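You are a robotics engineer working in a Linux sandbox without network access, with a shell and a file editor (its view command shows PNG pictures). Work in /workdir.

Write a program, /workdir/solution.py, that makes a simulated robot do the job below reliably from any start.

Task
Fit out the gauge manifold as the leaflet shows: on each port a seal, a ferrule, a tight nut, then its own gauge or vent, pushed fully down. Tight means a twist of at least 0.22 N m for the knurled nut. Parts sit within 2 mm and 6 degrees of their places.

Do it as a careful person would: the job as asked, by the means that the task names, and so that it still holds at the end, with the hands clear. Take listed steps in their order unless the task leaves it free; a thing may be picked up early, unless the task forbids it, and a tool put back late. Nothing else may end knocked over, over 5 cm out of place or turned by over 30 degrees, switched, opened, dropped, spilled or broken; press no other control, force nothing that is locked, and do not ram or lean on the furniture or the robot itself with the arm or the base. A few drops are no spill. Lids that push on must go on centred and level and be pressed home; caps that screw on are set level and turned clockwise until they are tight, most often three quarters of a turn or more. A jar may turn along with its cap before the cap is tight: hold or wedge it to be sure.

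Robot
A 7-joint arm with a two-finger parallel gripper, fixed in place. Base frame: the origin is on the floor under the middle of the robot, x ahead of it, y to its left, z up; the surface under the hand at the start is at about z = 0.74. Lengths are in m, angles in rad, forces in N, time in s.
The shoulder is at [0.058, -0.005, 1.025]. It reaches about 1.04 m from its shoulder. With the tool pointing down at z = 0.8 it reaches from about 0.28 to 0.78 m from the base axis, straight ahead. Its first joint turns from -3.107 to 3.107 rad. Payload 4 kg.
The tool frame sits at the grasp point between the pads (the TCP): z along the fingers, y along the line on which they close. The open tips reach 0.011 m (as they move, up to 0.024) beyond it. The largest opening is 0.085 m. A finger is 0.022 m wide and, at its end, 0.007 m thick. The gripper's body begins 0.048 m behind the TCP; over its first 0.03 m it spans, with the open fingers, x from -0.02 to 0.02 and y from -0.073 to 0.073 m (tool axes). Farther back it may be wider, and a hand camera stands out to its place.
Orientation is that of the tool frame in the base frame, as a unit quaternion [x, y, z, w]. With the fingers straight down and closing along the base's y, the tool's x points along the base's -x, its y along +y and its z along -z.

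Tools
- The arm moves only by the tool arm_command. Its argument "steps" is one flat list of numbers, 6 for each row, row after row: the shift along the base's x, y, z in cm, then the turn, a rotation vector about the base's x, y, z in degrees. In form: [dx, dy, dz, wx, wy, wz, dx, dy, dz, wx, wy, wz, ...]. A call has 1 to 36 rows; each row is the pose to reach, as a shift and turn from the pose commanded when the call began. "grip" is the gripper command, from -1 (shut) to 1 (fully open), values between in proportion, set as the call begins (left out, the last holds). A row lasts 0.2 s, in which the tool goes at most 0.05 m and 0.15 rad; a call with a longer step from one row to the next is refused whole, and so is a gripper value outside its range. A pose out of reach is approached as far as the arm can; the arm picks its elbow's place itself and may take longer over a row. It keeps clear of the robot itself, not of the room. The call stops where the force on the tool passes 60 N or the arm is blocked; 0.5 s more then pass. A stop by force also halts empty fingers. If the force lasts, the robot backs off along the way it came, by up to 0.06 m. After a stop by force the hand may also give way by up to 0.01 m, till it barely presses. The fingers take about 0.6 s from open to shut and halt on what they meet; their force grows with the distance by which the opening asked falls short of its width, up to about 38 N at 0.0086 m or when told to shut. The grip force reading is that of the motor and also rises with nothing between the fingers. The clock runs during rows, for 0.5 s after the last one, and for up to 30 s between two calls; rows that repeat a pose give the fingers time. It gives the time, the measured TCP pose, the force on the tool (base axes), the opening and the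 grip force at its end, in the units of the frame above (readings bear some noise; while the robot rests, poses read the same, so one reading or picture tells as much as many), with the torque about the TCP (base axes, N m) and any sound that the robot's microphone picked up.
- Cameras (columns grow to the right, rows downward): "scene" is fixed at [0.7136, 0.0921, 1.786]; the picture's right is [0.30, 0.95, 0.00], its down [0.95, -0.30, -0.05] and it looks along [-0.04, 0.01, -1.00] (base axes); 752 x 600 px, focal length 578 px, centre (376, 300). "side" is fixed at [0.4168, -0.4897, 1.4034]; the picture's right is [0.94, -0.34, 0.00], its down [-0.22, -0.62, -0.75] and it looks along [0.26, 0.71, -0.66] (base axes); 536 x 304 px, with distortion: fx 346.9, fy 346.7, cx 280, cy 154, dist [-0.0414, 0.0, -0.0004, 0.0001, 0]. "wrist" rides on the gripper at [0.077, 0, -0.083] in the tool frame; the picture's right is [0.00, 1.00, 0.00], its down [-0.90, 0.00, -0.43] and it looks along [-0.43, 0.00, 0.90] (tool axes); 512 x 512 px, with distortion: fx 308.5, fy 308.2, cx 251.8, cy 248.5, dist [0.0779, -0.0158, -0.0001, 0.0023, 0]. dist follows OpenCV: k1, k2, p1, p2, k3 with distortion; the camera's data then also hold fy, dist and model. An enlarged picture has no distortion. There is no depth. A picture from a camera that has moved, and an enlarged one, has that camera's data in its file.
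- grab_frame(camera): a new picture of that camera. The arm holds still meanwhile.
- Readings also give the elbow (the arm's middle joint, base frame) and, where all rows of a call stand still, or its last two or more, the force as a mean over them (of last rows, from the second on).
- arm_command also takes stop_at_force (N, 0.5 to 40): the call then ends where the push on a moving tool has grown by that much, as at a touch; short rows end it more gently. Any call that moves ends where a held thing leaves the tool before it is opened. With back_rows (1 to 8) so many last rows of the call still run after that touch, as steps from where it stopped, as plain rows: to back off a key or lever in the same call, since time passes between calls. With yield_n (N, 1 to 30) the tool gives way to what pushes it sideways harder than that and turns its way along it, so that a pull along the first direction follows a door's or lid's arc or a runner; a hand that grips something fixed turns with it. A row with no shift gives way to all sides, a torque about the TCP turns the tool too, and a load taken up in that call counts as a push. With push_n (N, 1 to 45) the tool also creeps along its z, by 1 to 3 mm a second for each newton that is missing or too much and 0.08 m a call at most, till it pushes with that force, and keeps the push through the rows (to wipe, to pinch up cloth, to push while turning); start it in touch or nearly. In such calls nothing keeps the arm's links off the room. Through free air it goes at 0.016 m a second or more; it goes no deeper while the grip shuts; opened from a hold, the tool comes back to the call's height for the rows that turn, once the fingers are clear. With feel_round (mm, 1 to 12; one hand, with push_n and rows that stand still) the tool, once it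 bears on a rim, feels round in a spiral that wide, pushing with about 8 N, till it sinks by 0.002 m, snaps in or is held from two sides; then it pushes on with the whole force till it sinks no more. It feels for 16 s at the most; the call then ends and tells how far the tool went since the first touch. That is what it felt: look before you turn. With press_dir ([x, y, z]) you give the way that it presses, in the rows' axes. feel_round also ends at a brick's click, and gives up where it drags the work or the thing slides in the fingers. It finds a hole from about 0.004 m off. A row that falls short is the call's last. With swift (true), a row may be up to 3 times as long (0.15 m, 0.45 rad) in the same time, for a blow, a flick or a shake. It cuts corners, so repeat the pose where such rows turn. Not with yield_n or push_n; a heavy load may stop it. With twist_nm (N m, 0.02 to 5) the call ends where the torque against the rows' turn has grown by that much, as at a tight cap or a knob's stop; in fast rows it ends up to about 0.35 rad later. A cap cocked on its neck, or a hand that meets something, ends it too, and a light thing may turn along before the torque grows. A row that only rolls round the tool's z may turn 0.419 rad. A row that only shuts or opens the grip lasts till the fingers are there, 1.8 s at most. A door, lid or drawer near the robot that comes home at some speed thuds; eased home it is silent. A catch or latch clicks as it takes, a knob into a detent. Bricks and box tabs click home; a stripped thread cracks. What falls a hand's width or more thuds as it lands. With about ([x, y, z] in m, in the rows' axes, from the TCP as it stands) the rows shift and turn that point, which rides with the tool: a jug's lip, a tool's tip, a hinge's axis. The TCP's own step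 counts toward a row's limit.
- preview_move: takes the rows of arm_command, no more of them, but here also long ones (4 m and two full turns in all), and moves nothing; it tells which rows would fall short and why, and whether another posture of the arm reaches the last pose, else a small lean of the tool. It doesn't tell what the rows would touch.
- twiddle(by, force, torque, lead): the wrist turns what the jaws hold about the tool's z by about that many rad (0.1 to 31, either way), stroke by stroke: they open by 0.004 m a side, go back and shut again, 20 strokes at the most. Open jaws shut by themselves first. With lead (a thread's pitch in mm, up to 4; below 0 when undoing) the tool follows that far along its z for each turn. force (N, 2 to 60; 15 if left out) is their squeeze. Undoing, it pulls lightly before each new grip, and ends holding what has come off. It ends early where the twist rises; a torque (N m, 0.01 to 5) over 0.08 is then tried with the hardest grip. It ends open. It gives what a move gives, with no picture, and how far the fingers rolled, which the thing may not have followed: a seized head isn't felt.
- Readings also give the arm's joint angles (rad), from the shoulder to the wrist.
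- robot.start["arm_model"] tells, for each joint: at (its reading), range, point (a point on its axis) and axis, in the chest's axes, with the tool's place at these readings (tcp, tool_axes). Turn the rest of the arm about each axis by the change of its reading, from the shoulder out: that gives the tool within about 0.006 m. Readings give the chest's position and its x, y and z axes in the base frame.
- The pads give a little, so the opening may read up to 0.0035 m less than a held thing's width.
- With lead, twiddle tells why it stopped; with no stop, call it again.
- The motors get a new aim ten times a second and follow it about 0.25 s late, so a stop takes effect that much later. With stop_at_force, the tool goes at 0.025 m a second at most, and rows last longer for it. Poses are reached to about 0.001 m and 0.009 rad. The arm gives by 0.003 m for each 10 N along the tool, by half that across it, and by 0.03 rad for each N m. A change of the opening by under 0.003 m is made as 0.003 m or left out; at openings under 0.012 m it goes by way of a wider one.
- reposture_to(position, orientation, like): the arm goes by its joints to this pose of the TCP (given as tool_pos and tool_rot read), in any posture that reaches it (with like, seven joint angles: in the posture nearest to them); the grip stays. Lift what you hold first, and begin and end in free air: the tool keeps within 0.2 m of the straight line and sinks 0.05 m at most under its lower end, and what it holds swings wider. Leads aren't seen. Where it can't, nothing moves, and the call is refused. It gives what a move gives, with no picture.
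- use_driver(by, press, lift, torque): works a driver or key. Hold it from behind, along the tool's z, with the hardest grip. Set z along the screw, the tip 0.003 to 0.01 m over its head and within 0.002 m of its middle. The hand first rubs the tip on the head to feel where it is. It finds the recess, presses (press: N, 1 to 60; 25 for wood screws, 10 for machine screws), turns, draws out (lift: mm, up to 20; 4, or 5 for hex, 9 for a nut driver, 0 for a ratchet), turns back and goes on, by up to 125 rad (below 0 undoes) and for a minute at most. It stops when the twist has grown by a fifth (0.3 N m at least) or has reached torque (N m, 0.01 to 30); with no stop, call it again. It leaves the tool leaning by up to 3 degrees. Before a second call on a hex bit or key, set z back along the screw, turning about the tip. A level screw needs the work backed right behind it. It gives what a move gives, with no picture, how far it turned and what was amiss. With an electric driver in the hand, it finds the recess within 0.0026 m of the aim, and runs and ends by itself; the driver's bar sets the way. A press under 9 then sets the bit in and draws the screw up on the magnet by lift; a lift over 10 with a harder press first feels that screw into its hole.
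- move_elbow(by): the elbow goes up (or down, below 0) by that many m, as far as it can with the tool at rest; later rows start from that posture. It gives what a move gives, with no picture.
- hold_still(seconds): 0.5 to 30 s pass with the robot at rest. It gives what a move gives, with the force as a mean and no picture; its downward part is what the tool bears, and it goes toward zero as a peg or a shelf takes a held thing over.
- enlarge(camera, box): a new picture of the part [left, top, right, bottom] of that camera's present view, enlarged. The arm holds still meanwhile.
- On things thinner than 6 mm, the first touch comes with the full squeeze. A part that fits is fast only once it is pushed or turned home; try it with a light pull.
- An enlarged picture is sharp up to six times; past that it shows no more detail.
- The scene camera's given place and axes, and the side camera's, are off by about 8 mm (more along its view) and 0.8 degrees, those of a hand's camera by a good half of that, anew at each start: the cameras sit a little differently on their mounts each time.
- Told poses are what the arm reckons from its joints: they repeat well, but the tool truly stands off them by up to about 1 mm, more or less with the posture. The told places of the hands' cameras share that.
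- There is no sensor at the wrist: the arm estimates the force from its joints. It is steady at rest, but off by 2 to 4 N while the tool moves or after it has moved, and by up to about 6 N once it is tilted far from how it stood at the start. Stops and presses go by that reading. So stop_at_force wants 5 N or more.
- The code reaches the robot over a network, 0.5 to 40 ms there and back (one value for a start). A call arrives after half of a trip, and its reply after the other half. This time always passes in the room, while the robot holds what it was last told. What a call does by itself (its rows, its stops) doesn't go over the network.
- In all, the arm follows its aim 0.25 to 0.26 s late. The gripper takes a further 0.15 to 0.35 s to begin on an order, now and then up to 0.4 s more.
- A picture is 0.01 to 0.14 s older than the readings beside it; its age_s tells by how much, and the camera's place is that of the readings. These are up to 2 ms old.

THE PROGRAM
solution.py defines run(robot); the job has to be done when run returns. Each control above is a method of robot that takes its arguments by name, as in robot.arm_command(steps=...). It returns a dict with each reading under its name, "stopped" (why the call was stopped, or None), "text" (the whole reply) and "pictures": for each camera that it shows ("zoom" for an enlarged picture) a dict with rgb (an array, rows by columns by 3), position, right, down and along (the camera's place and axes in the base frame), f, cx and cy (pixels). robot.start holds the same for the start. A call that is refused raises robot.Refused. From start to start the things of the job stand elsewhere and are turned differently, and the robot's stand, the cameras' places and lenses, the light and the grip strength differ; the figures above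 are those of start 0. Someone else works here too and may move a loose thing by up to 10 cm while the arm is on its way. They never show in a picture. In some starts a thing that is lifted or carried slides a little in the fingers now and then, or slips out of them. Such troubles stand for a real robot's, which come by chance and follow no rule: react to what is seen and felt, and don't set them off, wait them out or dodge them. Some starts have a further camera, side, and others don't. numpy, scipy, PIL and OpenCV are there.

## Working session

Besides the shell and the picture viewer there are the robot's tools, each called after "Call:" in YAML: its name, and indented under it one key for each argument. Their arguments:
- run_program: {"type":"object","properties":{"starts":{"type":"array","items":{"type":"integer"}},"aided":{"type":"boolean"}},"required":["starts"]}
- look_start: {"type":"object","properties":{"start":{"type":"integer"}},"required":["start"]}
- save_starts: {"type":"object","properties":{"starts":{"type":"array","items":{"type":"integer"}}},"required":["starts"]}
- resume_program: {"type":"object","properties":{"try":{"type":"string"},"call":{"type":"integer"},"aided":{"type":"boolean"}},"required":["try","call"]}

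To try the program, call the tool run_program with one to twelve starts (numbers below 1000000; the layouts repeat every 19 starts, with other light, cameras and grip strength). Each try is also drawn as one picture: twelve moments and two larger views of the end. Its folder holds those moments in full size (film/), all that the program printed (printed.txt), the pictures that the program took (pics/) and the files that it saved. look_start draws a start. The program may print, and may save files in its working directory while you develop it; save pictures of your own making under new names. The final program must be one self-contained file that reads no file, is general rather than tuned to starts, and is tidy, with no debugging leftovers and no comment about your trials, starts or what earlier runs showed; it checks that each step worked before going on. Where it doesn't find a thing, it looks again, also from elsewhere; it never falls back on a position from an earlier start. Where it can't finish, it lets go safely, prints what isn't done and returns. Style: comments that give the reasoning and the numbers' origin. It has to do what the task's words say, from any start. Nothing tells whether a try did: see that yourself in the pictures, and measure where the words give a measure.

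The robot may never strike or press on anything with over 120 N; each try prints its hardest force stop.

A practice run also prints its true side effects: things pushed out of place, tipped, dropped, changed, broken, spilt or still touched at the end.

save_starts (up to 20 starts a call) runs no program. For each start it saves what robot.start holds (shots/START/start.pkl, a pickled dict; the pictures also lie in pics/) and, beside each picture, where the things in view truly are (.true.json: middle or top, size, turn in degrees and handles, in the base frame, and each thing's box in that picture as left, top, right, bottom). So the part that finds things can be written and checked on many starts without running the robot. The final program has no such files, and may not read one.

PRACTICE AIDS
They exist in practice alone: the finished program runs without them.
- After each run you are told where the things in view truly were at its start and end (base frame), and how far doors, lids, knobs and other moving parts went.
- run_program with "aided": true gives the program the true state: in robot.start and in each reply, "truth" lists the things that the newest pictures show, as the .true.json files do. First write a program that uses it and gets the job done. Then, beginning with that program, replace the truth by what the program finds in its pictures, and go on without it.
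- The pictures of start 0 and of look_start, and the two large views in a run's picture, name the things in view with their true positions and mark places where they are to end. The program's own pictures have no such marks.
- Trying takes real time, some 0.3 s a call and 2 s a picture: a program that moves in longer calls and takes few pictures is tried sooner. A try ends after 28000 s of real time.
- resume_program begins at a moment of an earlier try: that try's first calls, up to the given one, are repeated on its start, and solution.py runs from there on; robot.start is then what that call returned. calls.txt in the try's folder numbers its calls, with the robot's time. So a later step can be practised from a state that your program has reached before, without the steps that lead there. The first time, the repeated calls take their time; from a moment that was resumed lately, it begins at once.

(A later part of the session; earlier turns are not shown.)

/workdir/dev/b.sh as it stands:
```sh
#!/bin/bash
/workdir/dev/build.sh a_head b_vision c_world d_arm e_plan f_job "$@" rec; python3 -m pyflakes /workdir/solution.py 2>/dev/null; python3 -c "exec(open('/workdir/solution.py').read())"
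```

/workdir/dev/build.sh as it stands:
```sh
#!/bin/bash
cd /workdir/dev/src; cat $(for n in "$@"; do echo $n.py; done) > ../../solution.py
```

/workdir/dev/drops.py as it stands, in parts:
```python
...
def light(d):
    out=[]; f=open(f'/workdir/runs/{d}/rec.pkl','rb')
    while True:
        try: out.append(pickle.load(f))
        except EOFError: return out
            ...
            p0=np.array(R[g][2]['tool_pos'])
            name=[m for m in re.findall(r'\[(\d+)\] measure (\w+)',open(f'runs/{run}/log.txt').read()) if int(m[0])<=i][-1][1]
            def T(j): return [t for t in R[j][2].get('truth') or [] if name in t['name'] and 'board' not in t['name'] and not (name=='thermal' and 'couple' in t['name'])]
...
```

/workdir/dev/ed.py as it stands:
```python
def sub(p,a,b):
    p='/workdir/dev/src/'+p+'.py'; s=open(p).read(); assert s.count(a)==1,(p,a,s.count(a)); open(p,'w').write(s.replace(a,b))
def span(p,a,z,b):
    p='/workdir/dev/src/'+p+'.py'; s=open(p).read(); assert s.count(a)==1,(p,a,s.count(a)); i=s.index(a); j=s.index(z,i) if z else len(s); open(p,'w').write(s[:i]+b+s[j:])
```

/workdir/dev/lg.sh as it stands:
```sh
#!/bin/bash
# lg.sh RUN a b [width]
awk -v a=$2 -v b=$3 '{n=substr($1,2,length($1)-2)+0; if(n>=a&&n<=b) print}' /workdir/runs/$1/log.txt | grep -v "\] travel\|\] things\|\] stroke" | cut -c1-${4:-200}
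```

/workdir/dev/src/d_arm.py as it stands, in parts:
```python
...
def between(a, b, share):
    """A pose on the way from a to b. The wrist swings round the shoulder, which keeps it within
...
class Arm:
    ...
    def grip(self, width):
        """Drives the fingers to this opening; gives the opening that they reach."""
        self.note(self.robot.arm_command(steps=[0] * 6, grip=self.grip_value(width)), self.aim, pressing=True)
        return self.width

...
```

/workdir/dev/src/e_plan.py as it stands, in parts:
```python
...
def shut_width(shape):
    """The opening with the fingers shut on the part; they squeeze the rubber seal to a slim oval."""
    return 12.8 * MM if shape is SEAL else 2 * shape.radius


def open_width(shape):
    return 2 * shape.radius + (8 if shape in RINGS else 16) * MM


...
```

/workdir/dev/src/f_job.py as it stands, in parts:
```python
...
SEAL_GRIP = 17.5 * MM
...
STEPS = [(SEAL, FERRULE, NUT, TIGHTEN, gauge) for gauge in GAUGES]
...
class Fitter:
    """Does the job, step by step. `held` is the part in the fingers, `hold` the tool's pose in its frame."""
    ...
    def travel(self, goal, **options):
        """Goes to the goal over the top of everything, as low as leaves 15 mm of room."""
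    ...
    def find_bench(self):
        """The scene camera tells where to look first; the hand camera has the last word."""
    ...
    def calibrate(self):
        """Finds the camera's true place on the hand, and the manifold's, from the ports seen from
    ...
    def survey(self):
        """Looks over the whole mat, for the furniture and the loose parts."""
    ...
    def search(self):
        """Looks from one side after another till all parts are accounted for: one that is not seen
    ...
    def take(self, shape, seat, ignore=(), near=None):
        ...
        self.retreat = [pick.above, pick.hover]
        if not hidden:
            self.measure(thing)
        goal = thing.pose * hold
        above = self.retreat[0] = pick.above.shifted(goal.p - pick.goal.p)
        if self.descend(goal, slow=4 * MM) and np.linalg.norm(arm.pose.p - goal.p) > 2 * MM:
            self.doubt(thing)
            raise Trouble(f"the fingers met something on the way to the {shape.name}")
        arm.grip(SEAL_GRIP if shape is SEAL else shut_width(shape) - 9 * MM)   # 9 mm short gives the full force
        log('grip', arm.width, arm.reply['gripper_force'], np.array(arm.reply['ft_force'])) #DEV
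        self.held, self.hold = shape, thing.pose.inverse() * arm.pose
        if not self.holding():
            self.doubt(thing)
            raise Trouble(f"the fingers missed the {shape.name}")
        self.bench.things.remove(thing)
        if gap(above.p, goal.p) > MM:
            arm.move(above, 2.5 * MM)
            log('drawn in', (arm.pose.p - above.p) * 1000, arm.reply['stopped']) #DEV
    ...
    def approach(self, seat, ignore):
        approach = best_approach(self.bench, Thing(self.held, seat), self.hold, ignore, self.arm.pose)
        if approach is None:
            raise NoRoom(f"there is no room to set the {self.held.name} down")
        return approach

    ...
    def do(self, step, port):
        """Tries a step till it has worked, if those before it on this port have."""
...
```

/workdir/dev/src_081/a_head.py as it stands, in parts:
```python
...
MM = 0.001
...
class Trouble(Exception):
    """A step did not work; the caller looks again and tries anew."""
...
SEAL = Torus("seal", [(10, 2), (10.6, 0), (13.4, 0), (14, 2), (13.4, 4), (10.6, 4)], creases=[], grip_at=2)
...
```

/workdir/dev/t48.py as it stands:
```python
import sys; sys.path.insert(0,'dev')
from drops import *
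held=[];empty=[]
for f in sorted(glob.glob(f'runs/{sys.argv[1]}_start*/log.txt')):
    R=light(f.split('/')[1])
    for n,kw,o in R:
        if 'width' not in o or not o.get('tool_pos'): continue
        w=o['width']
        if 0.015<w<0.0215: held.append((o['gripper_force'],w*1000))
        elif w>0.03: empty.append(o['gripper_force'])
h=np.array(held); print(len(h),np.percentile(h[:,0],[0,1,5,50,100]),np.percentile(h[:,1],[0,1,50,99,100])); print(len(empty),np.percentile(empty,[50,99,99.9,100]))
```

Call:
run_program:
  starts: [112,125,129,140,157,171,194,202,204,206,220,155]
  aided: true

```text
start 112: the program ran to its end; ended at 176 s after 110 calls; force stops 0; side effects: none; picture: runs/092_start112/film.png
truly, at the start (base frame, m): rubber seal middle [0.617, -0.231, 0.757], turned -76.0 degrees; brass ferrule middle [0.533, 0.052, 0.745], turned -138.0 degrees; thermal gauge middle [0.483, 0.49, 0.794], turned 121.0 degrees; rubber seal middle [0.603, -0.173, 0.757], turned -76.0 degrees; brass ferrule middle [0.678, 0.031, 0.745], turned -115.0 degrees; thermocouple gauge middle [0.667, 0.264, 0.793], turned 170.0 degrees; rubber seal middle [0.559, -0.245, 0.757], turned -76.0 degrees; brass ferrule middle [0.651, 0.107, 0.745], turned -83.0 degrees; cold cathode gauge middle [0.386, 0.378, 0.795], turned 75.0 degrees; rubber seal middle [0.545, -0.187, 0.757], turned -76.0 degrees; brass ferrule middle [0.444, -0.05, 0.745], turned -47.0 degrees; vent fitting middle [0.442, 0.145, 0.786], turned -105.0 degrees; knurled nut middle [0.407, -0.122, 0.749], turned -1.0 degrees; knurled nut middle [0.675, 0.201, 0.749], turned 51.0 degrees; knurled nut middle [0.76, -0.244, 0.749], turned 58.0 degrees; knurled nut middle [0.502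, -0.322, 0.749], turned 78.0 degrees
truly, at the end (base frame, m): rubber seal middle [0.585, 0.02, 0.811], turned -80.0 degrees; brass ferrule middle [0.533, 0.052, 0.745], turned -138.0 degrees; thermal gauge middle [0.483, 0.49, 0.794], turned 121.0 degrees; rubber seal middle [0.585, 0.18, 0.811], turned -81.0 degrees; brass ferrule middle [0.678, 0.031, 0.745], turned -115.0 degrees; thermocouple gauge middle [0.667, 0.264, 0.793], turned 170.0 degrees; rubber seal middle [0.585, 0.1, 0.811], turned -80.0 degrees; brass ferrule middle [0.651, 0.107, 0.745], turned -83.0 degrees; cold cathode gauge middle [0.386, 0.378, 0.795], turned 75.0 degrees; rubber seal middle [0.585, -0.06, 0.811], turned -80.0 degrees; brass ferrule middle [0.444, -0.05, 0.745], turned -47.0 degrees; vent fitting middle [0.442, 0.145, 0.786], turned -105.0 degrees; knurled nut middle [0.407, -0.122, 0.749], turned -1.0 degrees; knurled nut middle [0.675, 0.201, 0.749], turned 51.0 degrees; knurled nut middle [0.76, -0.244, 0.749], turned 58.0 degrees; knurled nut middle [0.502, -0.322, 0.749], turned 78.0 degrees
calls 110 wall 215

start 125: the program ran to its end; ended at 194 s after 124 calls; force stops 0; side effects: none; picture: runs/092_start125/film.png
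truly, at the start (base frame, m): rubber seal middle [0.642, -0.217, 0.757], turned -93.0 degrees; brass ferrule middle [0.629, 0.117, 0.745], turned -102.0 degrees; thermal gauge middle [0.659, 0.309, 0.794], turned 102.0 degrees; rubber seal middle [0.644, -0.157, 0.757], turned -93.0 degrees; brass ferrule middle [0.489, 0.114, 0.745], turned 121.0 degrees; thermocouple gauge middle [0.489, 0.478, 0.793], turned 53.0 degrees; rubber seal middle [0.582, -0.214, 0.757], turned -93.0 degrees; brass ferrule middle [0.396, 0.302, 0.745], turned 70.0 degrees; cold cathode gauge middle [0.458, 0.312, 0.795], turned -94.0 degrees; rubber seal middle [0.585, -0.154, 0.757], turned -93.0 degrees; brass ferrule middle [0.466, -0.004, 0.745], turned 132.0 degrees; vent fitting middle [0.785, 0.376, 0.786], turned 1.0 degrees; knurled nut middle [0.52, -0.074, 0.749], turned -10.0 degrees; knurled nut middle [0.564, 0.292, 0.749], turned 34.0 degrees; knurled nut middle [0.481, 0.246, 0.749], turned -174.0 degrees; knurled nut middle [0.481, -0.185, 0.749], turned -20.0 degrees
truly, at the end (base frame, m): rubber seal middle [0.585, 0.23, 0.811], turned -80.0 degrees; brass ferrule middle [0.629, 0.117, 0.745], turned -102.0 degrees; thermal gauge middle [0.659, 0.309, 0.794], turned 102.0 degrees; rubber seal middle [0.585, 0.07, 0.811], turned -90.0 degrees; brass ferrule middle [0.489, 0.114, 0.745], turned 121.0 degrees; thermocouple gauge middle [0.489, 0.478, 0.793], turned 53.0 degrees; rubber seal middle [0.585, 0.15, 0.811], turned -90.0 degrees; brass ferrule middle [0.396, 0.302, 0.745], turned 70.0 degrees; cold cathode gauge middle [0.458, 0.312, 0.795], turned -94.0 degrees; rubber seal middle [0.585, -0.01, 0.811], turned -91.0 degrees; brass ferrule middle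 [0.466, -0.004, 0.745], turned 132.0 degrees; vent fitting middle [0.785, 0.376, 0.786], turned 1.0 degrees; knurled nut middle [0.52, -0.074, 0.749], turned -10.0 degrees; knurled nut middle [0.564, 0.292, 0.749], turned 34.0 degrees; knurled nut middle [0.481, 0.246, 0.749], turned -174.0 degrees; knurled nut middle [0.481, -0.185, 0.749], turned -20.0 degrees
Port 2, seal: stopped in row 7: the held thing left the tool; the commanded pose is now the measured one
Port 4, seal: stopped in row 8: the held thing left the tool; the commanded pose is now the measured one
calls 124 wall 234

start 129: the program ran to its end; ended at 180 s after 112 calls; force stops 0; side effects: none; picture: runs/092_start129/film.png
truly, at the start (base frame, m): rubber seal middle [0.727, -0.2, 0.757], turned -99.0 degrees; brass ferrule middle [0.55, -0.07, 0.745], turned -33.0 degrees; thermal gauge middle [0.64, 0.527, 0.794], turned -82.0 degrees; rubber seal middle [0.736, -0.141, 0.757], turned -99.0 degrees; brass ferrule middle [0.563, 0.079, 0.745], turned -140.0 degrees; thermocouple gauge middle [0.576, 0.234, 0.793], turned -18.0 degrees; rubber seal middle [0.668, -0.191, 0.757], turned -99.0 degrees; brass ferrule middle [0.766, 0.221, 0.745], turned 42.0 degrees; cold cathode gauge middle [0.755, 0.302, 0.795], turned -104.0 degrees; rubber seal middle [0.677, -0.132, 0.757], turned -99.0 degrees; brass ferrule middle [0.483, 0.323, 0.745], turned -24.0 degrees; vent fitting middle [0.495, 0.424, 0.786], turned 6.0 degrees; knurled nut middle [0.461, -0.043, 0.749], turned 99.0 degrees; knurled nut middle [0.633, 0.099, 0.749], turned -66.0 degrees; knurled nut middle [0.553, -0.154, 0.749], turned 163.0 degrees; knurled nut middle [0.566, 0.001, 0.749],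 turned -30.0 degrees
truly, at the end (base frame, m): rubber seal middle [0.685, 0.15, 0.811], turned -89.0 degrees; brass ferrule middle [0.55, -0.07, 0.745], turned -33.0 degrees; thermal gauge middle [0.64, 0.527, 0.794], turned -82.0 degrees; rubber seal middle [0.685, -0.01, 0.811], turned -100.0 degrees; brass ferrule middle [0.563, 0.079, 0.745], turned -140.0 degrees; thermocouple gauge middle [0.576, 0.234, 0.793], turned -18.0 degrees; rubber seal middle [0.685, 0.07, 0.811], turned -111.0 degrees; brass ferrule middle [0.766, 0.221, 0.745], turned 42.0 degrees; cold cathode gauge middle [0.755, 0.302, 0.795], turned -104.0 degrees; rubber seal middle [0.685, 0.23, 0.811], turned -77.0 degrees; brass ferrule middle [0.483, 0.323, 0.745], turned -24.0 degrees; vent fitting middle [0.495, 0.424, 0.786], turned 6.0 degrees; knurled nut middle [0.461, -0.043, 0.749], turned 99.0 degrees; knurled nut middle [0.633, 0.099, 0.749], turned -66.0 degrees; knurled nut middle [0.553, -0.154, 0.749], turned 163.0 degrees; knurled nut middle [0.566, 0.001, 0.749], turned -30.0 degrees
calls 112 wall 218

start 140: the program ran to its end; ended at 169 s after 102 calls; force stops 0; side effects: none; picture: runs/092_start140/film.png
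truly, at the start (base frame, m): rubber seal middle [0.65, -0.107, 0.757], turned -114.0 degrees; brass ferrule middle [0.715, 0.207, 0.745], turned 180.0 degrees; thermal gauge middle [0.686, 0.384, 0.794], turned 75.0 degrees; rubber seal middle [0.675, -0.052, 0.757], turned -114.0 degrees; brass ferrule middle [0.518, 0.18, 0.745], turned 27.0 degrees; thermocouple gauge middle [0.787, 0.623, 0.793], turned -18.0 degrees; rubber seal middle [0.595, -0.082, 0.757], turned -114.0 degrees; brass ferrule middle [0.512, 0.375, 0.745], turned 62.0 degrees; cold cathode gauge middle [0.533, 0.541, 0.795], turned -112.0 degrees; rubber seal middle [0.62, -0.028, 0.757], turned -114.0 degrees; brass ferrule middle [0.449, 0.408, 0.745], turned 38.0 degrees; vent fitting middle [0.603, 0.693, 0.786], turned -112.0 degrees; knurled nut middle [0.463, 0.29, 0.749], turned 151.0 degrees; knurled nut middle [0.506, -0.116, 0.749], turned 151.0 degrees; knurled nut middle [0.56, 0.24, 0.749], turned 19.0 degrees; knurled nut middle [0.474, 0.094, 0.749], turned -164.0 degrees
truly, at the end (base frame, m): rubber seal middle [0.635, 0.38, 0.811], turned -69.0 degrees; brass ferrule middle [0.715, 0.207, 0.745], turned 180.0 degrees; thermal gauge middle [0.686, 0.384, 0.794], turned 75.0 degrees; rubber seal middle [0.635, 0.219, 0.811], turned -74.0 degrees; brass ferrule middle [0.518, 0.18, 0.745], turned 27.0 degrees; thermocouple gauge middle [0.787, 0.623, 0.793], turned -18.0 degrees; rubber seal middle [0.635, 0.3, 0.811], turned -78.0 degrees; brass ferrule middle [0.512, 0.375, 0.745], turned 62.0 degrees; cold cathode gauge middle [0.533, 0.541, 0.795], turned -112.0 degrees; rubber seal middle [0.635, 0.14, 0.811], turned -76.0 degrees; brass ferrule middle [0.449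, 0.408, 0.745], turned 38.0 degrees; vent fitting middle [0.603, 0.693, 0.786], turned -112.0 degrees; knurled nut middle [0.463, 0.29, 0.749], turned 151.0 degrees; knurled nut middle [0.506, -0.116, 0.749], turned 151.0 degrees; knurled nut middle [0.56, 0.24, 0.749], turned 19.0 degrees; knurled nut middle [0.474, 0.094, 0.749], turned -164.0 degrees
calls 102 wall 202

start 157: the program ran to its end; ended at 176 s after 110 calls; force stops 0; side effects: none; picture: runs/092_start157/film.png
truly, at the start (base frame, m): rubber seal middle [0.684, -0.02, 0.757], turned -67.0 degrees; brass ferrule middle [0.518, 0.404, 0.745], turned -134.0 degrees; thermal gauge middle [0.5, 0.313, 0.794], turned -74.0 degrees; rubber seal middle [0.661, 0.035, 0.757], turned -67.0 degrees; brass ferrule middle [0.674, 0.223, 0.745], turned -33.0 degrees; thermocouple gauge middle [0.731, 0.253, 0.793], turned -19.0 degrees; rubber seal middle [0.629, -0.044, 0.757], turned -67.0 degrees; brass ferrule middle [0.61, 0.686, 0.745], turned 123.0 degrees; cold cathode gauge middle [0.484, 0.513, 0.795], turned -116.0 degrees; rubber seal middle [0.605, 0.011, 0.757], turned -67.0 degrees; brass ferrule middle [0.755, 0.587, 0.745], turned -171.0 degrees; vent fitting middle [0.421, 0.324, 0.786], turned 111.0 degrees; knurled nut middle [0.686, 0.116, 0.749], turned -146.0 degrees; knurled nut middle [0.517, -0.073, 0.749], turned 29.0 degrees; knurled nut middle [0.477, 0.194, 0.749], turned -145.0 degrees; knurled nut middle [0.692, -0.133, 0.749], turned 149.0 degrees
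truly, at the end (base frame, m): rubber seal middle [0.635, 0.22, 0.811], turned -70.0 degrees; brass ferrule middle [0.518, 0.404, 0.745], turned -134.0 degrees; thermal gauge middle [0.5, 0.313, 0.794], turned -74.0 degrees; rubber seal middle [0.635, 0.38, 0.811], turned -28.0 degrees; brass ferrule middle [0.674, 0.223, 0.745], turned -33.0 degrees; thermocouple gauge middle [0.731, 0.253, 0.793], turned -19.0 degrees; rubber seal middle [0.635, 0.3, 0.811], turned -69.0 degrees; brass ferrule middle [0.61, 0.686, 0.745], turned 123.0 degrees; cold cathode gauge middle [0.484, 0.513, 0.795], turned -116.0 degrees; rubber seal middle [0.635, 0.14, 0.811], turned -70.0 degrees; brass ferrule middle [0.755, 0.587, 0.745], turned -171.0 degrees; vent fitting middle [0.421, 0.324, 0.786], turned 111.0 degrees; knurled nut middle [0.686, 0.116, 0.749], turned -146.0 degrees; knurled nut middle [0.517, -0.073, 0.749], turned 29.0 degrees; knurled nut middle [0.477, 0.194, 0.749], turned -145.0 degrees; knurled nut middle [0.692, -0.133, 0.749], turned 149.0 degrees
calls 110 wall 215

start 171: the program ran to its end; ended at 164 s after 103 calls; force stops 0; side effects: none; picture: runs/092_start171/film.png
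truly, at the start (base frame, m): rubber seal middle [0.741, -0.128, 0.757], turned -98.0 degrees; brass ferrule middle [0.728, 0.136, 0.745], turned 113.0 degrees; thermal gauge middle [0.585, 0.206, 0.794], turned 79.0 degrees; rubber seal middle [0.749, -0.069, 0.757], turned -98.0 degrees; brass ferrule middle [0.511, 0.061, 0.745], turned -15.0 degrees; thermocouple gauge middle [0.634, 0.291, 0.793], turned 178.0 degrees; rubber seal middle [0.682, -0.12, 0.757], turned -98.0 degrees; brass ferrule middle [0.571, 0.437, 0.745], turned 134.0 degrees; cold cathode gauge middle [0.795, 0.562, 0.795], turned -150.0 degrees; rubber seal middle [0.69, -0.061, 0.757], turned -98.0 degrees; brass ferrule middle [0.554, 0.274, 0.745], turned 85.0 degrees; vent fitting middle [0.812, 0.394, 0.786], turned 4.0 degrees; knurled nut middle [0.581, 0.083, 0.749], turned 25.0 degrees; knurled nut middle [0.777, 0.028, 0.749], turned -146.0 degrees; knurled nut middle [0.786, 0.15, 0.749], turned -101.0 degrees; knurled nut middle [0.575, -0.137, 0.749], turned -13.0 degrees
truly, at the end (base frame, m): rubber seal middle [0.685, 0.2, 0.811], turned -92.0 degrees; brass ferrule middle [0.728, 0.136, 0.745], turned 113.0 degrees; thermal gauge middle [0.585, 0.206, 0.794], turned 79.0 degrees; rubber seal middle [0.685, 0.04, 0.811], turned -92.0 degrees; brass ferrule middle [0.511, 0.061, 0.745], turned -15.0 degrees; thermocouple gauge middle [0.634, 0.291, 0.793], turned 178.0 degrees; rubber seal middle [0.685, 0.12, 0.811], turned -91.0 degrees; brass ferrule middle [0.571, 0.437, 0.745], turned 134.0 degrees; cold cathode gauge middle [0.795, 0.562, 0.795], turned -150.0 degrees; rubber seal middle [0.685, 0.28, 0.811], turned -21.0 degrees; brass ferrule middle [0.554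, 0.274, 0.745], turned 85.0 degrees; vent fitting middle [0.812, 0.394, 0.786], turned 4.0 degrees; knurled nut middle [0.581, 0.083, 0.749], turned 25.0 degrees; knurled nut middle [0.777, 0.028, 0.749], turned -146.0 degrees; knurled nut middle [0.786, 0.15, 0.749], turned -101.0 degrees; knurled nut middle [0.575, -0.137, 0.749], turned -13.0 degrees
calls 103 wall 202

start 194: the program ran to its end; ended at 165 s after 102 calls; force stops 0; side effects: none; picture: runs/092_start194/film.png
truly, at the start (base frame, m): rubber seal middle [0.579, -0.179, 0.757], turned -79.0 degrees; brass ferrule middle [0.411, 0.183, 0.745], turned 1.0 degrees; thermal gauge middle [0.39, 0.252, 0.794], turned -89.0 degrees; rubber seal middle [0.568, -0.12, 0.757], turned -79.0 degrees; brass ferrule middle [0.688, 0.05, 0.745], turned -10.0 degrees; thermocouple gauge middle [0.471, 0.528, 0.793], turned 74.0 degrees; rubber seal middle [0.52, -0.19, 0.757], turned -79.0 degrees; brass ferrule middle [0.354, 0.002, 0.745], turned -81.0 degrees; cold cathode gauge middle [0.56, 0.429, 0.795], turned 167.0 degrees; rubber seal middle [0.509, -0.131, 0.757], turned -79.0 degrees; brass ferrule middle [0.436, 0.056, 0.745], turned -11.0 degrees; vent fitting middle [0.491, 0.051, 0.786], turned -114.0 degrees; knurled nut middle [0.424, -0.111, 0.749], turned -78.0 degrees; knurled nut middle [0.682, -0.07, 0.749], turned -85.0 degrees; knurled nut middle [0.489, 0.174, 0.749], turned 139.0 degrees; knurled nut middle [0.479, -0.036, 0.749], turned -76.0 degrees
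truly, at the end (base frame, m): rubber seal middle [0.585, 0.07, 0.811], turned -81.0 degrees; brass ferrule middle [0.411, 0.183, 0.745], turned 1.0 degrees; thermal gauge middle [0.39, 0.252, 0.794], turned -89.0 degrees; rubber seal middle [0.585, 0.23, 0.811], turned -76.0 degrees; brass ferrule middle [0.688, 0.05, 0.745], turned -10.0 degrees; thermocouple gauge middle [0.471, 0.528, 0.793], turned 74.0 degrees; rubber seal middle [0.585, 0.15, 0.811], turned -81.0 degrees; brass ferrule middle [0.354, 0.002, 0.745], turned -81.0 degrees; cold cathode gauge middle [0.56, 0.429, 0.795], turned 167.0 degrees; rubber seal middle [0.585, -0.01, 0.811], turned -80.0 degrees; brass ferrule middle [0.436, 0.056, 0.745], turned -11.0 degrees; vent fitting middle [0.491, 0.051, 0.786], turned -114.0 degrees; knurled nut middle [0.424, -0.111, 0.749], turned -78.0 degrees; knurled nut middle [0.682, -0.07, 0.749], turned -85.0 degrees; knurled nut middle [0.489, 0.174, 0.749], turned 139.0 degrees; knurled nut middle [0.479, -0.036, 0.749], turned -76.0 degrees
calls 102 wall 206

start 202: the program ran to its end; ended at 174 s after 106 calls; force stops 0; side effects: none; picture: runs/092_start202/film.png
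truly, at the start (base frame, m): rubber seal middle [0.729, -0.082, 0.757], turned -74.0 degrees; brass ferrule middle [0.543, 0.226, 0.745], turned -26.0 degrees; thermal gauge middle [0.398, 0.524, 0.76], turned -121.0 degrees; rubber seal middle [0.712, -0.024, 0.757], turned -74.0 degrees; brass ferrule middle [0.695, 0.172, 0.745], turned 153.0 degrees; thermocouple gauge middle [0.373, 0.459, 0.793], turned -63.0 degrees; rubber seal middle [0.671, -0.098, 0.757], turned -74.0 degrees; brass ferrule middle [0.667, 0.41, 0.745], turned 112.0 degrees; cold cathode gauge middle [0.476, 0.417, 0.765], turned -116.0 degrees; rubber seal middle [0.655, -0.04, 0.757], turned -74.0 degrees; brass ferrule middle [0.455, 0.185, 0.745], turned 35.0 degrees; vent fitting middle [0.344, 0.621, 0.754], turned -162.0 degrees; knurled nut middle [0.517, 0.043, 0.749], turned -105.0 degrees; knurled nut middle [0.411, 0.349, 0.749], turned -148.0 degrees; knurled nut middle [0.651, 0.093, 0.749], turned -177.0 degrees; knurled nut middle [0.436, -0.048, 0.749], turned -61.0 degrees
truly, at the end (base frame, m): rubber seal middle [0.585, 0.38, 0.811], turned -70.0 degrees; brass ferrule middle [0.543, 0.226, 0.745], turned -26.0 degrees; thermal gauge middle [0.398, 0.524, 0.76], turned -121.0 degrees; rubber seal middle [0.585, 0.14, 0.811], turned -70.0 degrees; brass ferrule middle [0.695, 0.172, 0.745], turned 153.0 degrees; thermocouple gauge middle [0.373, 0.459, 0.793], turned -63.0 degrees; rubber seal middle [0.585, 0.3, 0.811], turned -63.0 degrees; brass ferrule middle [0.667, 0.41, 0.745], turned 112.0 degrees; cold cathode gauge middle [0.476, 0.417, 0.765], turned -116.0 degrees; rubber seal middle [0.585, 0.22, 0.811], turned -61.0 degrees; brass ferrule middle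 [0.455, 0.185, 0.745], turned 35.0 degrees; vent fitting middle [0.344, 0.621, 0.754], turned -162.0 degrees; knurled nut middle [0.517, 0.043, 0.749], turned -105.0 degrees; knurled nut middle [0.411, 0.349, 0.749], turned -148.0 degrees; knurled nut middle [0.651, 0.093, 0.749], turned -177.0 degrees; knurled nut middle [0.436, -0.048, 0.749], turned -61.0 degrees
calls 106 wall 207

start 204: the program ran to its end; ended at 175 s after 113 calls; force stops 0; side effects: none; picture: runs/092_start204/film.png
truly, at the start (base frame, m): rubber seal middle [0.627, -0.187, 0.757], turned -93.0 degrees; brass ferrule middle [0.568, 0.089, 0.745], turned 124.0 degrees; thermal gauge middle [0.545, 0.254, 0.794], turned -43.0 degrees; rubber seal middle [0.63, -0.127, 0.757], turned -93.0 degrees; brass ferrule middle [0.519, 0.056, 0.745], turned 5.0 degrees; thermocouple gauge middle [0.558, 0.423, 0.793], turned -57.0 degrees; rubber seal middle [0.567, -0.184, 0.757], turned -93.0 degrees; brass ferrule middle [0.581, 0.349, 0.745], turned -104.0 degrees; cold cathode gauge middle [0.749, 0.149, 0.795], turned -83.0 degrees; rubber seal middle [0.57, -0.124, 0.757], turned -93.0 degrees; brass ferrule middle [0.854, 0.237, 0.745], turned -164.0 degrees; vent fitting middle [0.639, 0.261, 0.786], turned 131.0 degrees; knurled nut middle [0.493, -0.151, 0.749], turned 15.0 degrees; knurled nut middle [0.47, -0.275, 0.749], turned 122.0 degrees; knurled nut middle [0.75, -0.144, 0.749], turned 36.0 degrees; knurled nut middle [0.561, -0.261, 0.749], turned -123.0 degrees
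truly, at the end (base frame, m): rubber seal middle [0.685, 0.1, 0.811], turned -92.0 degrees; brass ferrule middle [0.568, 0.089, 0.745], turned 124.0 degrees; thermal gauge middle [0.545, 0.254, 0.794], turned -43.0 degrees; rubber seal middle [0.685, 0.019, 0.811], turned -94.0 degrees; brass ferrule middle [0.519, 0.056, 0.745], turned 5.0 degrees; thermocouple gauge middle [0.558, 0.423, 0.793], turned -57.0 degrees; rubber seal middle [0.685, 0.18, 0.811], turned -82.0 degrees; brass ferrule middle [0.581, 0.349, 0.745], turned -104.0 degrees; cold cathode gauge middle [0.749, 0.149, 0.795], turned -83.0 degrees; rubber seal middle [0.685, -0.06, 0.811], turned -88.0 degrees; brass ferrule middle [0.854, 0.237, 0.745], turned -164.0 degrees; vent fitting middle [0.639, 0.261, 0.786], turned 131.0 degrees; knurled nut middle [0.493, -0.151, 0.749], turned 15.0 degrees; knurled nut middle [0.47, -0.275, 0.749], turned 122.0 degrees; knurled nut middle [0.75, -0.144, 0.749], turned 36.0 degrees; knurled nut middle [0.561, -0.261, 0.749], turned -123.0 degrees
Port 2, seal: the seal has slipped out
calls 113 wall 209

start 206: the program ran to its end; ended at 168 s after 104 calls; force stops 0; side effects: none; picture: runs/092_start206/film.png
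truly, at the start (base frame, m): rubber seal middle [0.665, -0.076, 0.757], turned -58.0 degrees; brass ferrule middle [0.416, 0.224, 0.745], turned 170.0 degrees; thermal gauge middle [0.473, 0.514, 0.794], turned -101.0 degrees; rubber seal middle [0.633, -0.025, 0.757], turned -58.0 degrees; brass ferrule middle [0.684, 0.231, 0.745], turned 63.0 degrees; thermocouple gauge middle [0.544, 0.392, 0.793], turned 31.0 degrees; rubber seal middle [0.614, -0.108, 0.757], turned -58.0 degrees; brass ferrule middle [0.572, 0.231, 0.745], turned 33.0 degrees; cold cathode gauge middle [0.531, 0.313, 0.795], turned 143.0 degrees; rubber seal middle [0.582, -0.057, 0.757], turned -58.0 degrees; brass ferrule middle [0.464, 0.267, 0.745], turned 166.0 degrees; vent fitting middle [0.591, 0.636, 0.786], turned -7.0 degrees; knurled nut middle [0.484, 0.087, 0.749], turned 70.0 degrees; knurled nut middle [0.549, 0.148, 0.749], turned -99.0 degrees; knurled nut middle [0.468, -0.142, 0.749], turned -74.0 degrees; knurled nut middle [0.501, -0.05, 0.749], turned 3.0 degrees
truly, at the end (base frame, m): rubber seal middle [0.635, 0.17, 0.811], turned -61.0 degrees; brass ferrule middle [0.416, 0.224, 0.745], turned 170.0 degrees; thermal gauge middle [0.473, 0.514, 0.794], turned -101.0 degrees; rubber seal middle [0.635, 0.33, 0.811], turned -61.0 degrees; brass ferrule middle [0.684, 0.231, 0.745], turned 63.0 degrees; thermocouple gauge middle [0.544, 0.392, 0.793], turned 31.0 degrees; rubber seal middle [0.635, 0.25, 0.811], turned -60.0 degrees; brass ferrule middle [0.572, 0.231, 0.745], turned 33.0 degrees; cold cathode gauge middle [0.531, 0.313, 0.795], turned 143.0 degrees; rubber seal middle [0.635, 0.09, 0.811], turned -60.0 degrees; brass ferrule middle [0.464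, 0.267, 0.745], turned 166.0 degrees; vent fitting middle [0.591, 0.636, 0.786], turned -7.0 degrees; knurled nut middle [0.484, 0.087, 0.749], turned 70.0 degrees; knurled nut middle [0.549, 0.148, 0.749], turned -99.0 degrees; knurled nut middle [0.468, -0.142, 0.749], turned -74.0 degrees; knurled nut middle [0.501, -0.05, 0.749], turned 3.0 degrees
calls 104 wall 201

start 220: the program ran to its end; ended at 166 s after 102 calls; force stops 0; side effects: none; picture: runs/092_start220/film.png
truly, at the start (base frame, m): rubber seal middle [0.642, -0.217, 0.757], turned -93.0 degrees; brass ferrule middle [0.629, 0.117, 0.745], turned -102.0 degrees; thermal gauge middle [0.659, 0.309, 0.794], turned 102.0 degrees; rubber seal middle [0.644, -0.157, 0.757], turned -93.0 degrees; brass ferrule middle [0.489, 0.114, 0.745], turned 121.0 degrees; thermocouple gauge middle [0.489, 0.478, 0.793], turned 53.0 degrees; rubber seal middle [0.582, -0.214, 0.757], turned -93.0 degrees; brass ferrule middle [0.396, 0.302, 0.745], turned 70.0 degrees; cold cathode gauge middle [0.458, 0.312, 0.795], turned -94.0 degrees; rubber seal middle [0.585, -0.154, 0.757], turned -93.0 degrees; brass ferrule middle [0.466, -0.004, 0.745], turned 132.0 degrees; vent fitting middle [0.785, 0.376, 0.786], turned 1.0 degrees; knurled nut middle [0.52, -0.074, 0.749], turned -10.0 degrees; knurled nut middle [0.564, 0.292, 0.749], turned 34.0 degrees; knurled nut middle [0.481, 0.246, 0.749], turned -174.0 degrees; knurled nut middle [0.481, -0.185, 0.749], turned -20.0 degrees
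truly, at the end (base frame, m): rubber seal middle [0.585, 0.23, 0.811], turned -92.0 degrees; brass ferrule middle [0.629, 0.117, 0.745], turned -102.0 degrees; thermal gauge middle [0.659, 0.309, 0.794], turned 102.0 degrees; rubber seal middle [0.585, 0.07, 0.811], turned -83.0 degrees; brass ferrule middle [0.489, 0.114, 0.745], turned 121.0 degrees; thermocouple gauge middle [0.489, 0.478, 0.793], turned 53.0 degrees; rubber seal middle [0.585, 0.149, 0.811], turned -84.0 degrees; brass ferrule middle [0.396, 0.302, 0.745], turned 70.0 degrees; cold cathode gauge middle [0.458, 0.312, 0.795], turned -94.0 degrees; rubber seal middle [0.585, -0.01, 0.811], turned -96.0 degrees; brass ferrule middle [0.466, -0.004, 0.745], turned 132.0 degrees; vent fitting middle [0.785, 0.376, 0.786], turned 1.0 degrees; knurled nut middle [0.52, -0.074, 0.749], turned -10.0 degrees; knurled nut middle [0.564, 0.292, 0.749], turned 34.0 degrees; knurled nut middle [0.481, 0.246, 0.749], turned -174.0 degrees; knurled nut middle [0.481, -0.185, 0.749], turned -20.0 degrees
calls 102 wall 200

start 155: the program ran to its end; ended at 168 s after 104 calls; force stops 0; side effects: none; picture: runs/092_start155/film.png
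truly, at the start (base frame, m): rubber seal middle [0.357, -0.568, 0.757], turned -114.0 degrees; brass ferrule middle [0.44, -0.596, 0.745], turned -49.0 degrees; thermal gauge middle [0.844, -0.1, 0.794], turned 40.0 degrees; rubber seal middle [0.381, -0.514, 0.757], turned -114.0 degrees; brass ferrule middle [0.663, -0.26, 0.745], turned -14.0 degrees; thermocouple gauge middle [0.506, -0.257, 0.793], turned -128.0 degrees; rubber seal middle [0.302, -0.544, 0.757], turned -114.0 degrees; brass ferrule middle [0.503, -0.17, 0.745], turned 84.0 degrees; cold cathode gauge middle [0.614, -0.118, 0.795], turned -138.0 degrees; rubber seal middle [0.326, -0.489, 0.757], turned -114.0 degrees; brass ferrule middle [0.677, 0.014, 0.745], turned 135.0 degrees; vent fitting middle [0.6, -0.395, 0.786], turned -26.0 degrees; knurled nut middle [0.475, -0.321, 0.749], turned 120.0 degrees; knurled nut middle [0.403, -0.253, 0.749], turned -31.0 degrees; knurled nut middle [0.344, -0.369, 0.749], turned 110.0 degrees; knurled nut middle [0.256, -0.398, 0.749], turned -4.0 degrees
truly, at the end (base frame, m): rubber seal middle [0.499, -0.4, 0.811], turned -116.0 degrees; brass ferrule middle [0.44, -0.596, 0.745], turned -49.0 degrees; thermal gauge middle [0.844, -0.1, 0.794], turned 40.0 degrees; rubber seal middle [0.612, -0.286, 0.811], turned -24.0 degrees; brass ferrule middle [0.663, -0.26, 0.745], turned -14.0 degrees; thermocouple gauge middle [0.506, -0.257, 0.793], turned -128.0 degrees; rubber seal middle [0.556, -0.343, 0.811], turned -118.0 degrees; brass ferrule middle [0.503, -0.17, 0.745], turned 84.0 degrees; cold cathode gauge middle [0.614, -0.118, 0.795], turned -138.0 degrees; rubber seal middle [0.442, -0.456, 0.811], turned -128.0 degrees; brass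 ferrule middle [0.677, 0.014, 0.745], turned 135.0 degrees; vent fitting middle [0.6, -0.395, 0.786], turned -26.0 degrees; knurled nut middle [0.475, -0.321, 0.749], turned 120.0 degrees; knurled nut middle [0.403, -0.253, 0.749], turned -31.0 degrees; knurled nut middle [0.344, -0.369, 0.749], turned 110.0 degrees; knurled nut middle [0.256, -0.398, 0.749], turned -4.0 degrees
calls 104 wall 213
```

```bash
cd /workdir; cp dev/solution_081.py solution.py; python3 dev/drops.py 092 | cut -c1-200; python3 dev/t48.py 092
```

```text
092_start125 59 seal t 2.0 calls 1 from [ 0.643 -0.157  0.778] to [ 0.645 -0.157  0.876] w 0.0167 3.2 -> 0.0156 stopped in row 7:
       59 [([0.647, -0.158, 0.757], 0)]
092_start125 103 seal t 2.0 calls 1 from [ 0.641 -0.217  0.779] to [ 0.642 -0.216  0.889] w 0.0167 3.7 -> 0.0156 stopped in row 8:
       103 [([0.64, -0.216, 0.757], 0)]
259 [0.  0.  0.1 2.1 4.2] [15.6   16.364 18.1   20.926 21.2  ]
489 [0.1 0.2 0.3 0.3]
```

```bash
cd /workdir; dev/lg.sh 092_start204 50 85 150; python3 - <<'E'
import sys; sys.path.insert(0,'/workdir/dev')
from drops import *
R=light('092_start204')
for i in range(58,74):
    n,kw,o=R[i]
    print(i,n,o.get('tool_pos'),o.get('width'),o.get('gripper_force'),(o.get('stopped') or '')[:40],[(t['centre'],t['tilt']) for t in o.get('truth') or [] if t['name']=='rubber seal'])
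E
```

```text
[50] seal 1 0
[50] inspect seal [0. 0. 0.]
[50] ===== seal 1
[50] plan seal [ 0.6322 -0.126   0.7575] tilt 0 higher 0 room 9.568 25.57 cost 0.1671
[52] plan seal [ 0.6334 -0.1272  0.7575] tilt 0 higher 0 room 9.568 25.57 cost 0.128
[54] measure seal [ 0.6324 -0.127   0.7555] [-0.9687  0.2187  0.    ] 2.502 
[55] descend [ 0.2618 -0.2985  0.4442] [ 1.6 -1.  -1.4] 
[56] grip 0.0159 3.6 [ 1.2 -0.8 -1.2]
[58] TROUBLE the seal has slipped out
[61] plan seal [ 0.6309 -0.126   0.7575] tilt 0 higher 0 room 9.568 25.57 cost 0.1919
[63] plan seal [ 0.6322 -0.1272  0.7575] tilt 0 higher 0 room 9.568 25.57 cost 0.128
[65] measure seal [ 0.6318 -0.1275  0.7555] [-0.4063 -0.25    0.    ] 2.528 
[66] descend [ 0.1493 -0.0297  0.1442] [-0.6 -1.  -0.6] 
[67] grip 0.0184 1.5 [-0.4 -0.7 -0.4]
[70] hold seal w 0.0184 [ 0.09  0.63 -0.  ] 4.319 | [-0.    0.62  0.  ] pitch 1.797 5.379 tilt -0.1126 TRUE [ 2.3  0.6 -1.2] tilt 0
[71] port 1 port [0.225 0.4   0.   ] 4.431
[73] descend [ 0.1745 -0.0858 -0.0831] [ 1.1 -0.8 -1.1] 
[78] seal 1 0
[78] inspect seal [0. 0. 0.]
[78] ===== seal 2
[78] plan seal [ 0.6297 -0.186   0.7575] tilt 0 higher 0 room 9.568 25.57 cost 0.2119
[80] plan seal [ 0.6297 -0.1872  0.7575] tilt 0 higher 0 room 9.568 25.57 cost 0.133
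[82] measure seal [ 0.6294 -0.1869  0.7555] [-0.2187  0.2969  0.    ] 2.733 
[83] descend [-0.1382 -0.0766  0.5442] [ 0.8 -1.3 -2.4] 
[84] grip 0.0181 1.7 [ 0.2 -0.2 -1.8]
58 arm_command [0.6468, 0.0207, 0.9011] 0.0189 0.0  [([0.627, -0.187, 0.757], 0), ([0.63, -0.127, 0.757], 0), ([0.567, -0.184, 0.757], 0), ([0.685, -0.06, 0.811], 0)]
59 arm_command [0.6462, 0.02, 0.9011] 0.0356 0.0  [([0.627, -0.187, 0.757], 0), ([0.63, -0.127, 0.757], 0), ([0.567, -0.184, 0.757], 0), ([0.685, -0.06, 0.811], 0)]
60 arm_command [0.5861, 0.0179, 0.9742] 0.0356 0.1  [([0.627, -0.187, 0.757], 0), ([0.63, -0.127, 0.757], 0), ([0.567, -0.184, 0.757], 0), ([0.685, -0.06, 0.811], 0)]
61 enlarge None None None  [([0.627, -0.187, 0.757], 0), ([0.63, -0.127, 0.757], 0), ([0.567, -0.184, 0.757], 0), ([0.685, -0.06, 0.811], 0)]
62 arm_command [0.6305, -0.1267, 0.8888] 0.0567 0.0  [([0.627, -0.187, 0.757], 0), ([0.63, -0.127, 0.757], 0), ([0.567, -0.184, 0.757], 0), ([0.685, -0.06, 0.811], 0)]
63 enlarge None None None  [([0.627, -0.187, 0.757], 0), ([0.63, -0.127, 0.757], 0), ([0.567, -0.184, 0.757], 0), ([0.685, -0.06, 0.811], 0)]
64 arm_command [0.6322, -0.1273, 0.8001] 0.0356 0.0  [([0.627, -0.187, 0.757], 0), ([0.63, -0.127, 0.757], 0), ([0.567, -0.184, 0.757], 0), ([0.685, -0.06, 0.811], 0)]
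65 enlarge None None None  [([0.627, -0.187, 0.757], 0), ([0.63, -0.127, 0.757], 0), ([0.567, -0.184, 0.757], 0), ([0.685, -0.06, 0.811], 0)]
66 arm_command [0.6319, -0.1275, 0.7786] 0.0356 0.1  [([0.627, -0.187, 0.757], 0), ([0.63, -0.127, 0.757], 0), ([0.567, -0.184, 0.757], 0), ([0.685, -0.06, 0.811], 0)]
67 arm_command [0.6319, -0.1274, 0.7787] 0.0184 1.5  [([0.627, -0.187, 0.757], 0), ([0.63, -0.128, 0.757], 0), ([0.567, -0.184, 0.757], 0), ([0.685, -0.06, 0.811], 0)]
68 arm_command [0.6327, -0.1266, 0.8893] 0.0184 1.5  [([0.627, -0.187, 0.757], 0), ([0.631, -0.127, 0.867], 1), ([0.567, -0.184, 0.757], 0), ([0.685, -0.06, 0.811], 0)]
69 arm_command [0.6464, 0.0216, 0.9014] 0.0184 1.5  [([0.627, -0.187, 0.757], 0), ([0.644, 0.021, 0.88], 0), ([0.567, -0.184, 0.757], 0), ([0.685, -0.06, 0.811], 0)]
70 enlarge None None None  [([0.627, -0.187, 0.757], 0), ([0.644, 0.021, 0.879], 0), ([0.567, -0.184, 0.757], 0), ([0.685, -0.06, 0.811], 0)]
71 enlarge None None None  [([0.627, -0.187, 0.757], 0), ([0.644, 0.021, 0.879], 0), ([0.567, -0.184, 0.757], 0), ([0.685, -0.06, 0.811], 0)]
72 arm_command [0.6873, 0.0203, 0.8627] 0.0184 1.2  [([0.627, -0.187, 0.757], 0), ([0.685, 0.02, 0.841], 2), ([0.567, -0.184, 0.757], 0), ([0.685, -0.06, 0.811], 0)]
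73 arm_command [0.6877, 0.0205, 0.8406] 0.0184 1.8  [([0.627, -0.187, 0.757], 0), ([0.685, 0.02, 0.819], 2), ([0.567, -0.184, 0.757], 0), ([0.685, -0.06, 0.811], 0)]
```

```bash
cd /workdir; cat > dev/t49.py <<'E'
import sys; sys.path.insert(0,'dev')
from drops import *
out=[]
for f in sorted(g for a in sys.argv[1:] for g in glob.glob(f'runs/{a}_start*/log.txt')):
    run=f.split('/')[1]; R=light(run); name=None
    for l in open(f):
        m=re.match(r'\[(\d+)\] measure (\w+)',l)
        if m: name=m[2]
        m=re.match(r'\[(\d+)\] grip ',l)
        if m and name=='seal':
            n=int(m[1]); O=[R[j][2] for j in range(n-1,n+3) if 'width' in R[j][2]]
            out.append((O[1]['width'],run[4:].replace('start',''),'%.1f s'%(O[1]['time_s']-O[0]['time_s']),[(round(o['width']*1000,1),o['gripper_force']) for o in O]))
out.sort()
for o in out[:14]+out[-4:]: print(*o[1:])
print(len(out), np.array([o[0]*1000 for o in out]).round(1))
E
python3 dev/t49.py 092; python3 dev/t49.py 091 | head -6
```

```text
204 1.3 s [(35.9, 0.1), (15.9, 3.6), (18.9, 0.0), (18.9, 0.0)]
125 1.1 s [(36.1, 0.0), (16.7, 3.7), (15.6, 0.1), (35.6, 0.0)]
125 1.1 s [(36.1, 0.1), (16.7, 3.2), (15.6, 0.1), (35.6, 0.1)]
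125 1.3 s [(35.6, 0.1), (16.7, 4.1), (16.7, 4.2), (16.7, 3.8)]
204 1.1 s [(35.9, 0.1), (16.7, 3.2), (16.7, 2.9), (16.7, 2.3)]
206 1.3 s [(35.9, 0.1), (16.7, 3.4), (16.7, 3.4), (16.7, 3.7)]
140 1.3 s [(36.1, 0.1), (16.8, 2.7), (16.8, 2.8), (16.8, 3.1)]
171 1.1 s [(36.0, 0.1), (16.8, 2.6), (16.8, 3.3), (16.8, 3.0)]
171 1.2 s [(36.0, 0.3), (16.8, 3.3), (16.8, 2.8), (16.8, 3.2)]
129 1.3 s [(36.0, 0.2), (16.9, 3.4), (16.9, 2.8), (16.9, 3.4)]
202 1.4 s [(36.0, 0.0), (17.0, 3.0), (17.0, 2.7), (17.0, 2.9)]
155 1.1 s [(36.0, 0.1), (17.3, 2.7), (17.3, 3.5), (17.3, 3.1)]
194 1.3 s [(36.0, 0.0), (17.6, 2.3), (18.1, 2.4), (18.1, 2.0)]
220 1.1 s [(36.0, 0.1), (17.6, 1.9), (17.6, 2.3), (17.6, 2.0)]
157 1.2 s [(36.4, 0.0), (18.8, 1.5), (18.4, 1.9), (18.4, 1.6)]
220 1.1 s [(36.0, 0.0), (18.8, 0.8), (18.4, 1.8), (18.4, 1.4)]
112 1.2 s [(36.0, 0.0), (18.9, 2.7), (18.4, 1.4), (18.4, 1.9)]
202 1.3 s [(36.0, 0.3), (18.9, 1.7), (18.9, 2.2), (18.9, 1.7)]
51 [15.9 16.7 16.7 16.7 16.7 16.7 16.8 16.8 16.8 16.9 17.  17.3 17.6 17.6 17.7 17.9 17.9 18.  18.  18.  18.  18.  18.  18.  18.  18.  18.1 18.1 18.1 18.1 18.3 18.3 18.3 18.3 18.4 18.4 18.4 18.4 18.4
 18.4 18.4 18.4 18.4 18.4 18.4 18.5 18.5 18.8 18.8 18.9 18.9]
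228 1.3 s [(36.4, 0.0), (16.5, 3.4), (16.5, 4.4), (16.5, 4.4)]
228 1.2 s [(36.4, 0.0), (16.8, 4.3), (16.8, 3.9), (16.8, 3.8)]
232 1.2 s [(36.0, 0.0), (16.8, 3.2), (16.8, 3.1), (16.8, 2.9)]
231 1.3 s [(36.3, 0.1), (17.0, 2.5), (17.0, 2.5), (17.0, 2.4)]
230 1.1 s [(36.5, 0.0), (17.3, 2.1), (17.3, 2.4), (17.3, 2.8)]
227 1.2 s [(36.4, 0.0), (18.0, 1.5), (18.0, 1.7), (18.0, 2.4)]
```

```bash
cd /workdir; python3 - <<'E'
import sys; sys.path.insert(0,'dev')
from ed import *
sub('f_job','''        arm.grip(SEAL_GRIP if shape is SEAL else shut_width(shape) - 9 * MM)   # 9 mm short gives the full force
''','''        if shape is SEAL:   # the gripper misses its aim by up to 2 mm, and would put that right in mid-air
            arm.grip(arm.grip(SEAL_GRIP))
        else:
            arm.grip(shut_width(shape) - 9 * MM)   # 9 mm short gives the full force
''')
E
cat > dev/src/x27.py <<'E'

_take = Fitter.take
def _dropping_take(f, shape, seat, ignore=(), near=None):
    rng = f.__dict__.setdefault('rng', np.random.default_rng(int(f.robot.start['pictures']['scene']['rgb'].sum())))
    count = f.__dict__.setdefault('dropped', {})
    _take(f, shape, seat, ignore, near)
    if ignore and count.get(shape, 0) < 3 and rng.random() < 0.6:
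        count[shape] = count.get(shape, 0) + 1
        arm = f.arm; share = rng.uniform(0.2, 1)
        f.travel(between(arm.pose, f.approach(seat, ignore).hover, share))
        log('TEST DROP', shape.name, share, arm.pose.p)
        arm.grip(open_width(shape) + 0.01); f.robot.hold_still(seconds=1); arm.grip(SEAL_GRIP)
        raise Trouble('test drop')
Fitter.take = _dropping_take
def _work(self):
    self.find_bench(); self.calibrate(); self.survey(); self.search()
    for port in range(4):
        if REC.n < 450: self.do(SEAL, port)
    self.done |= {(s, p) for p, ss in enumerate(STEPS) for s in ss[1:]}
Fitter.work = _work
E
dev/b.sh x27
```

```text
(no output)
```

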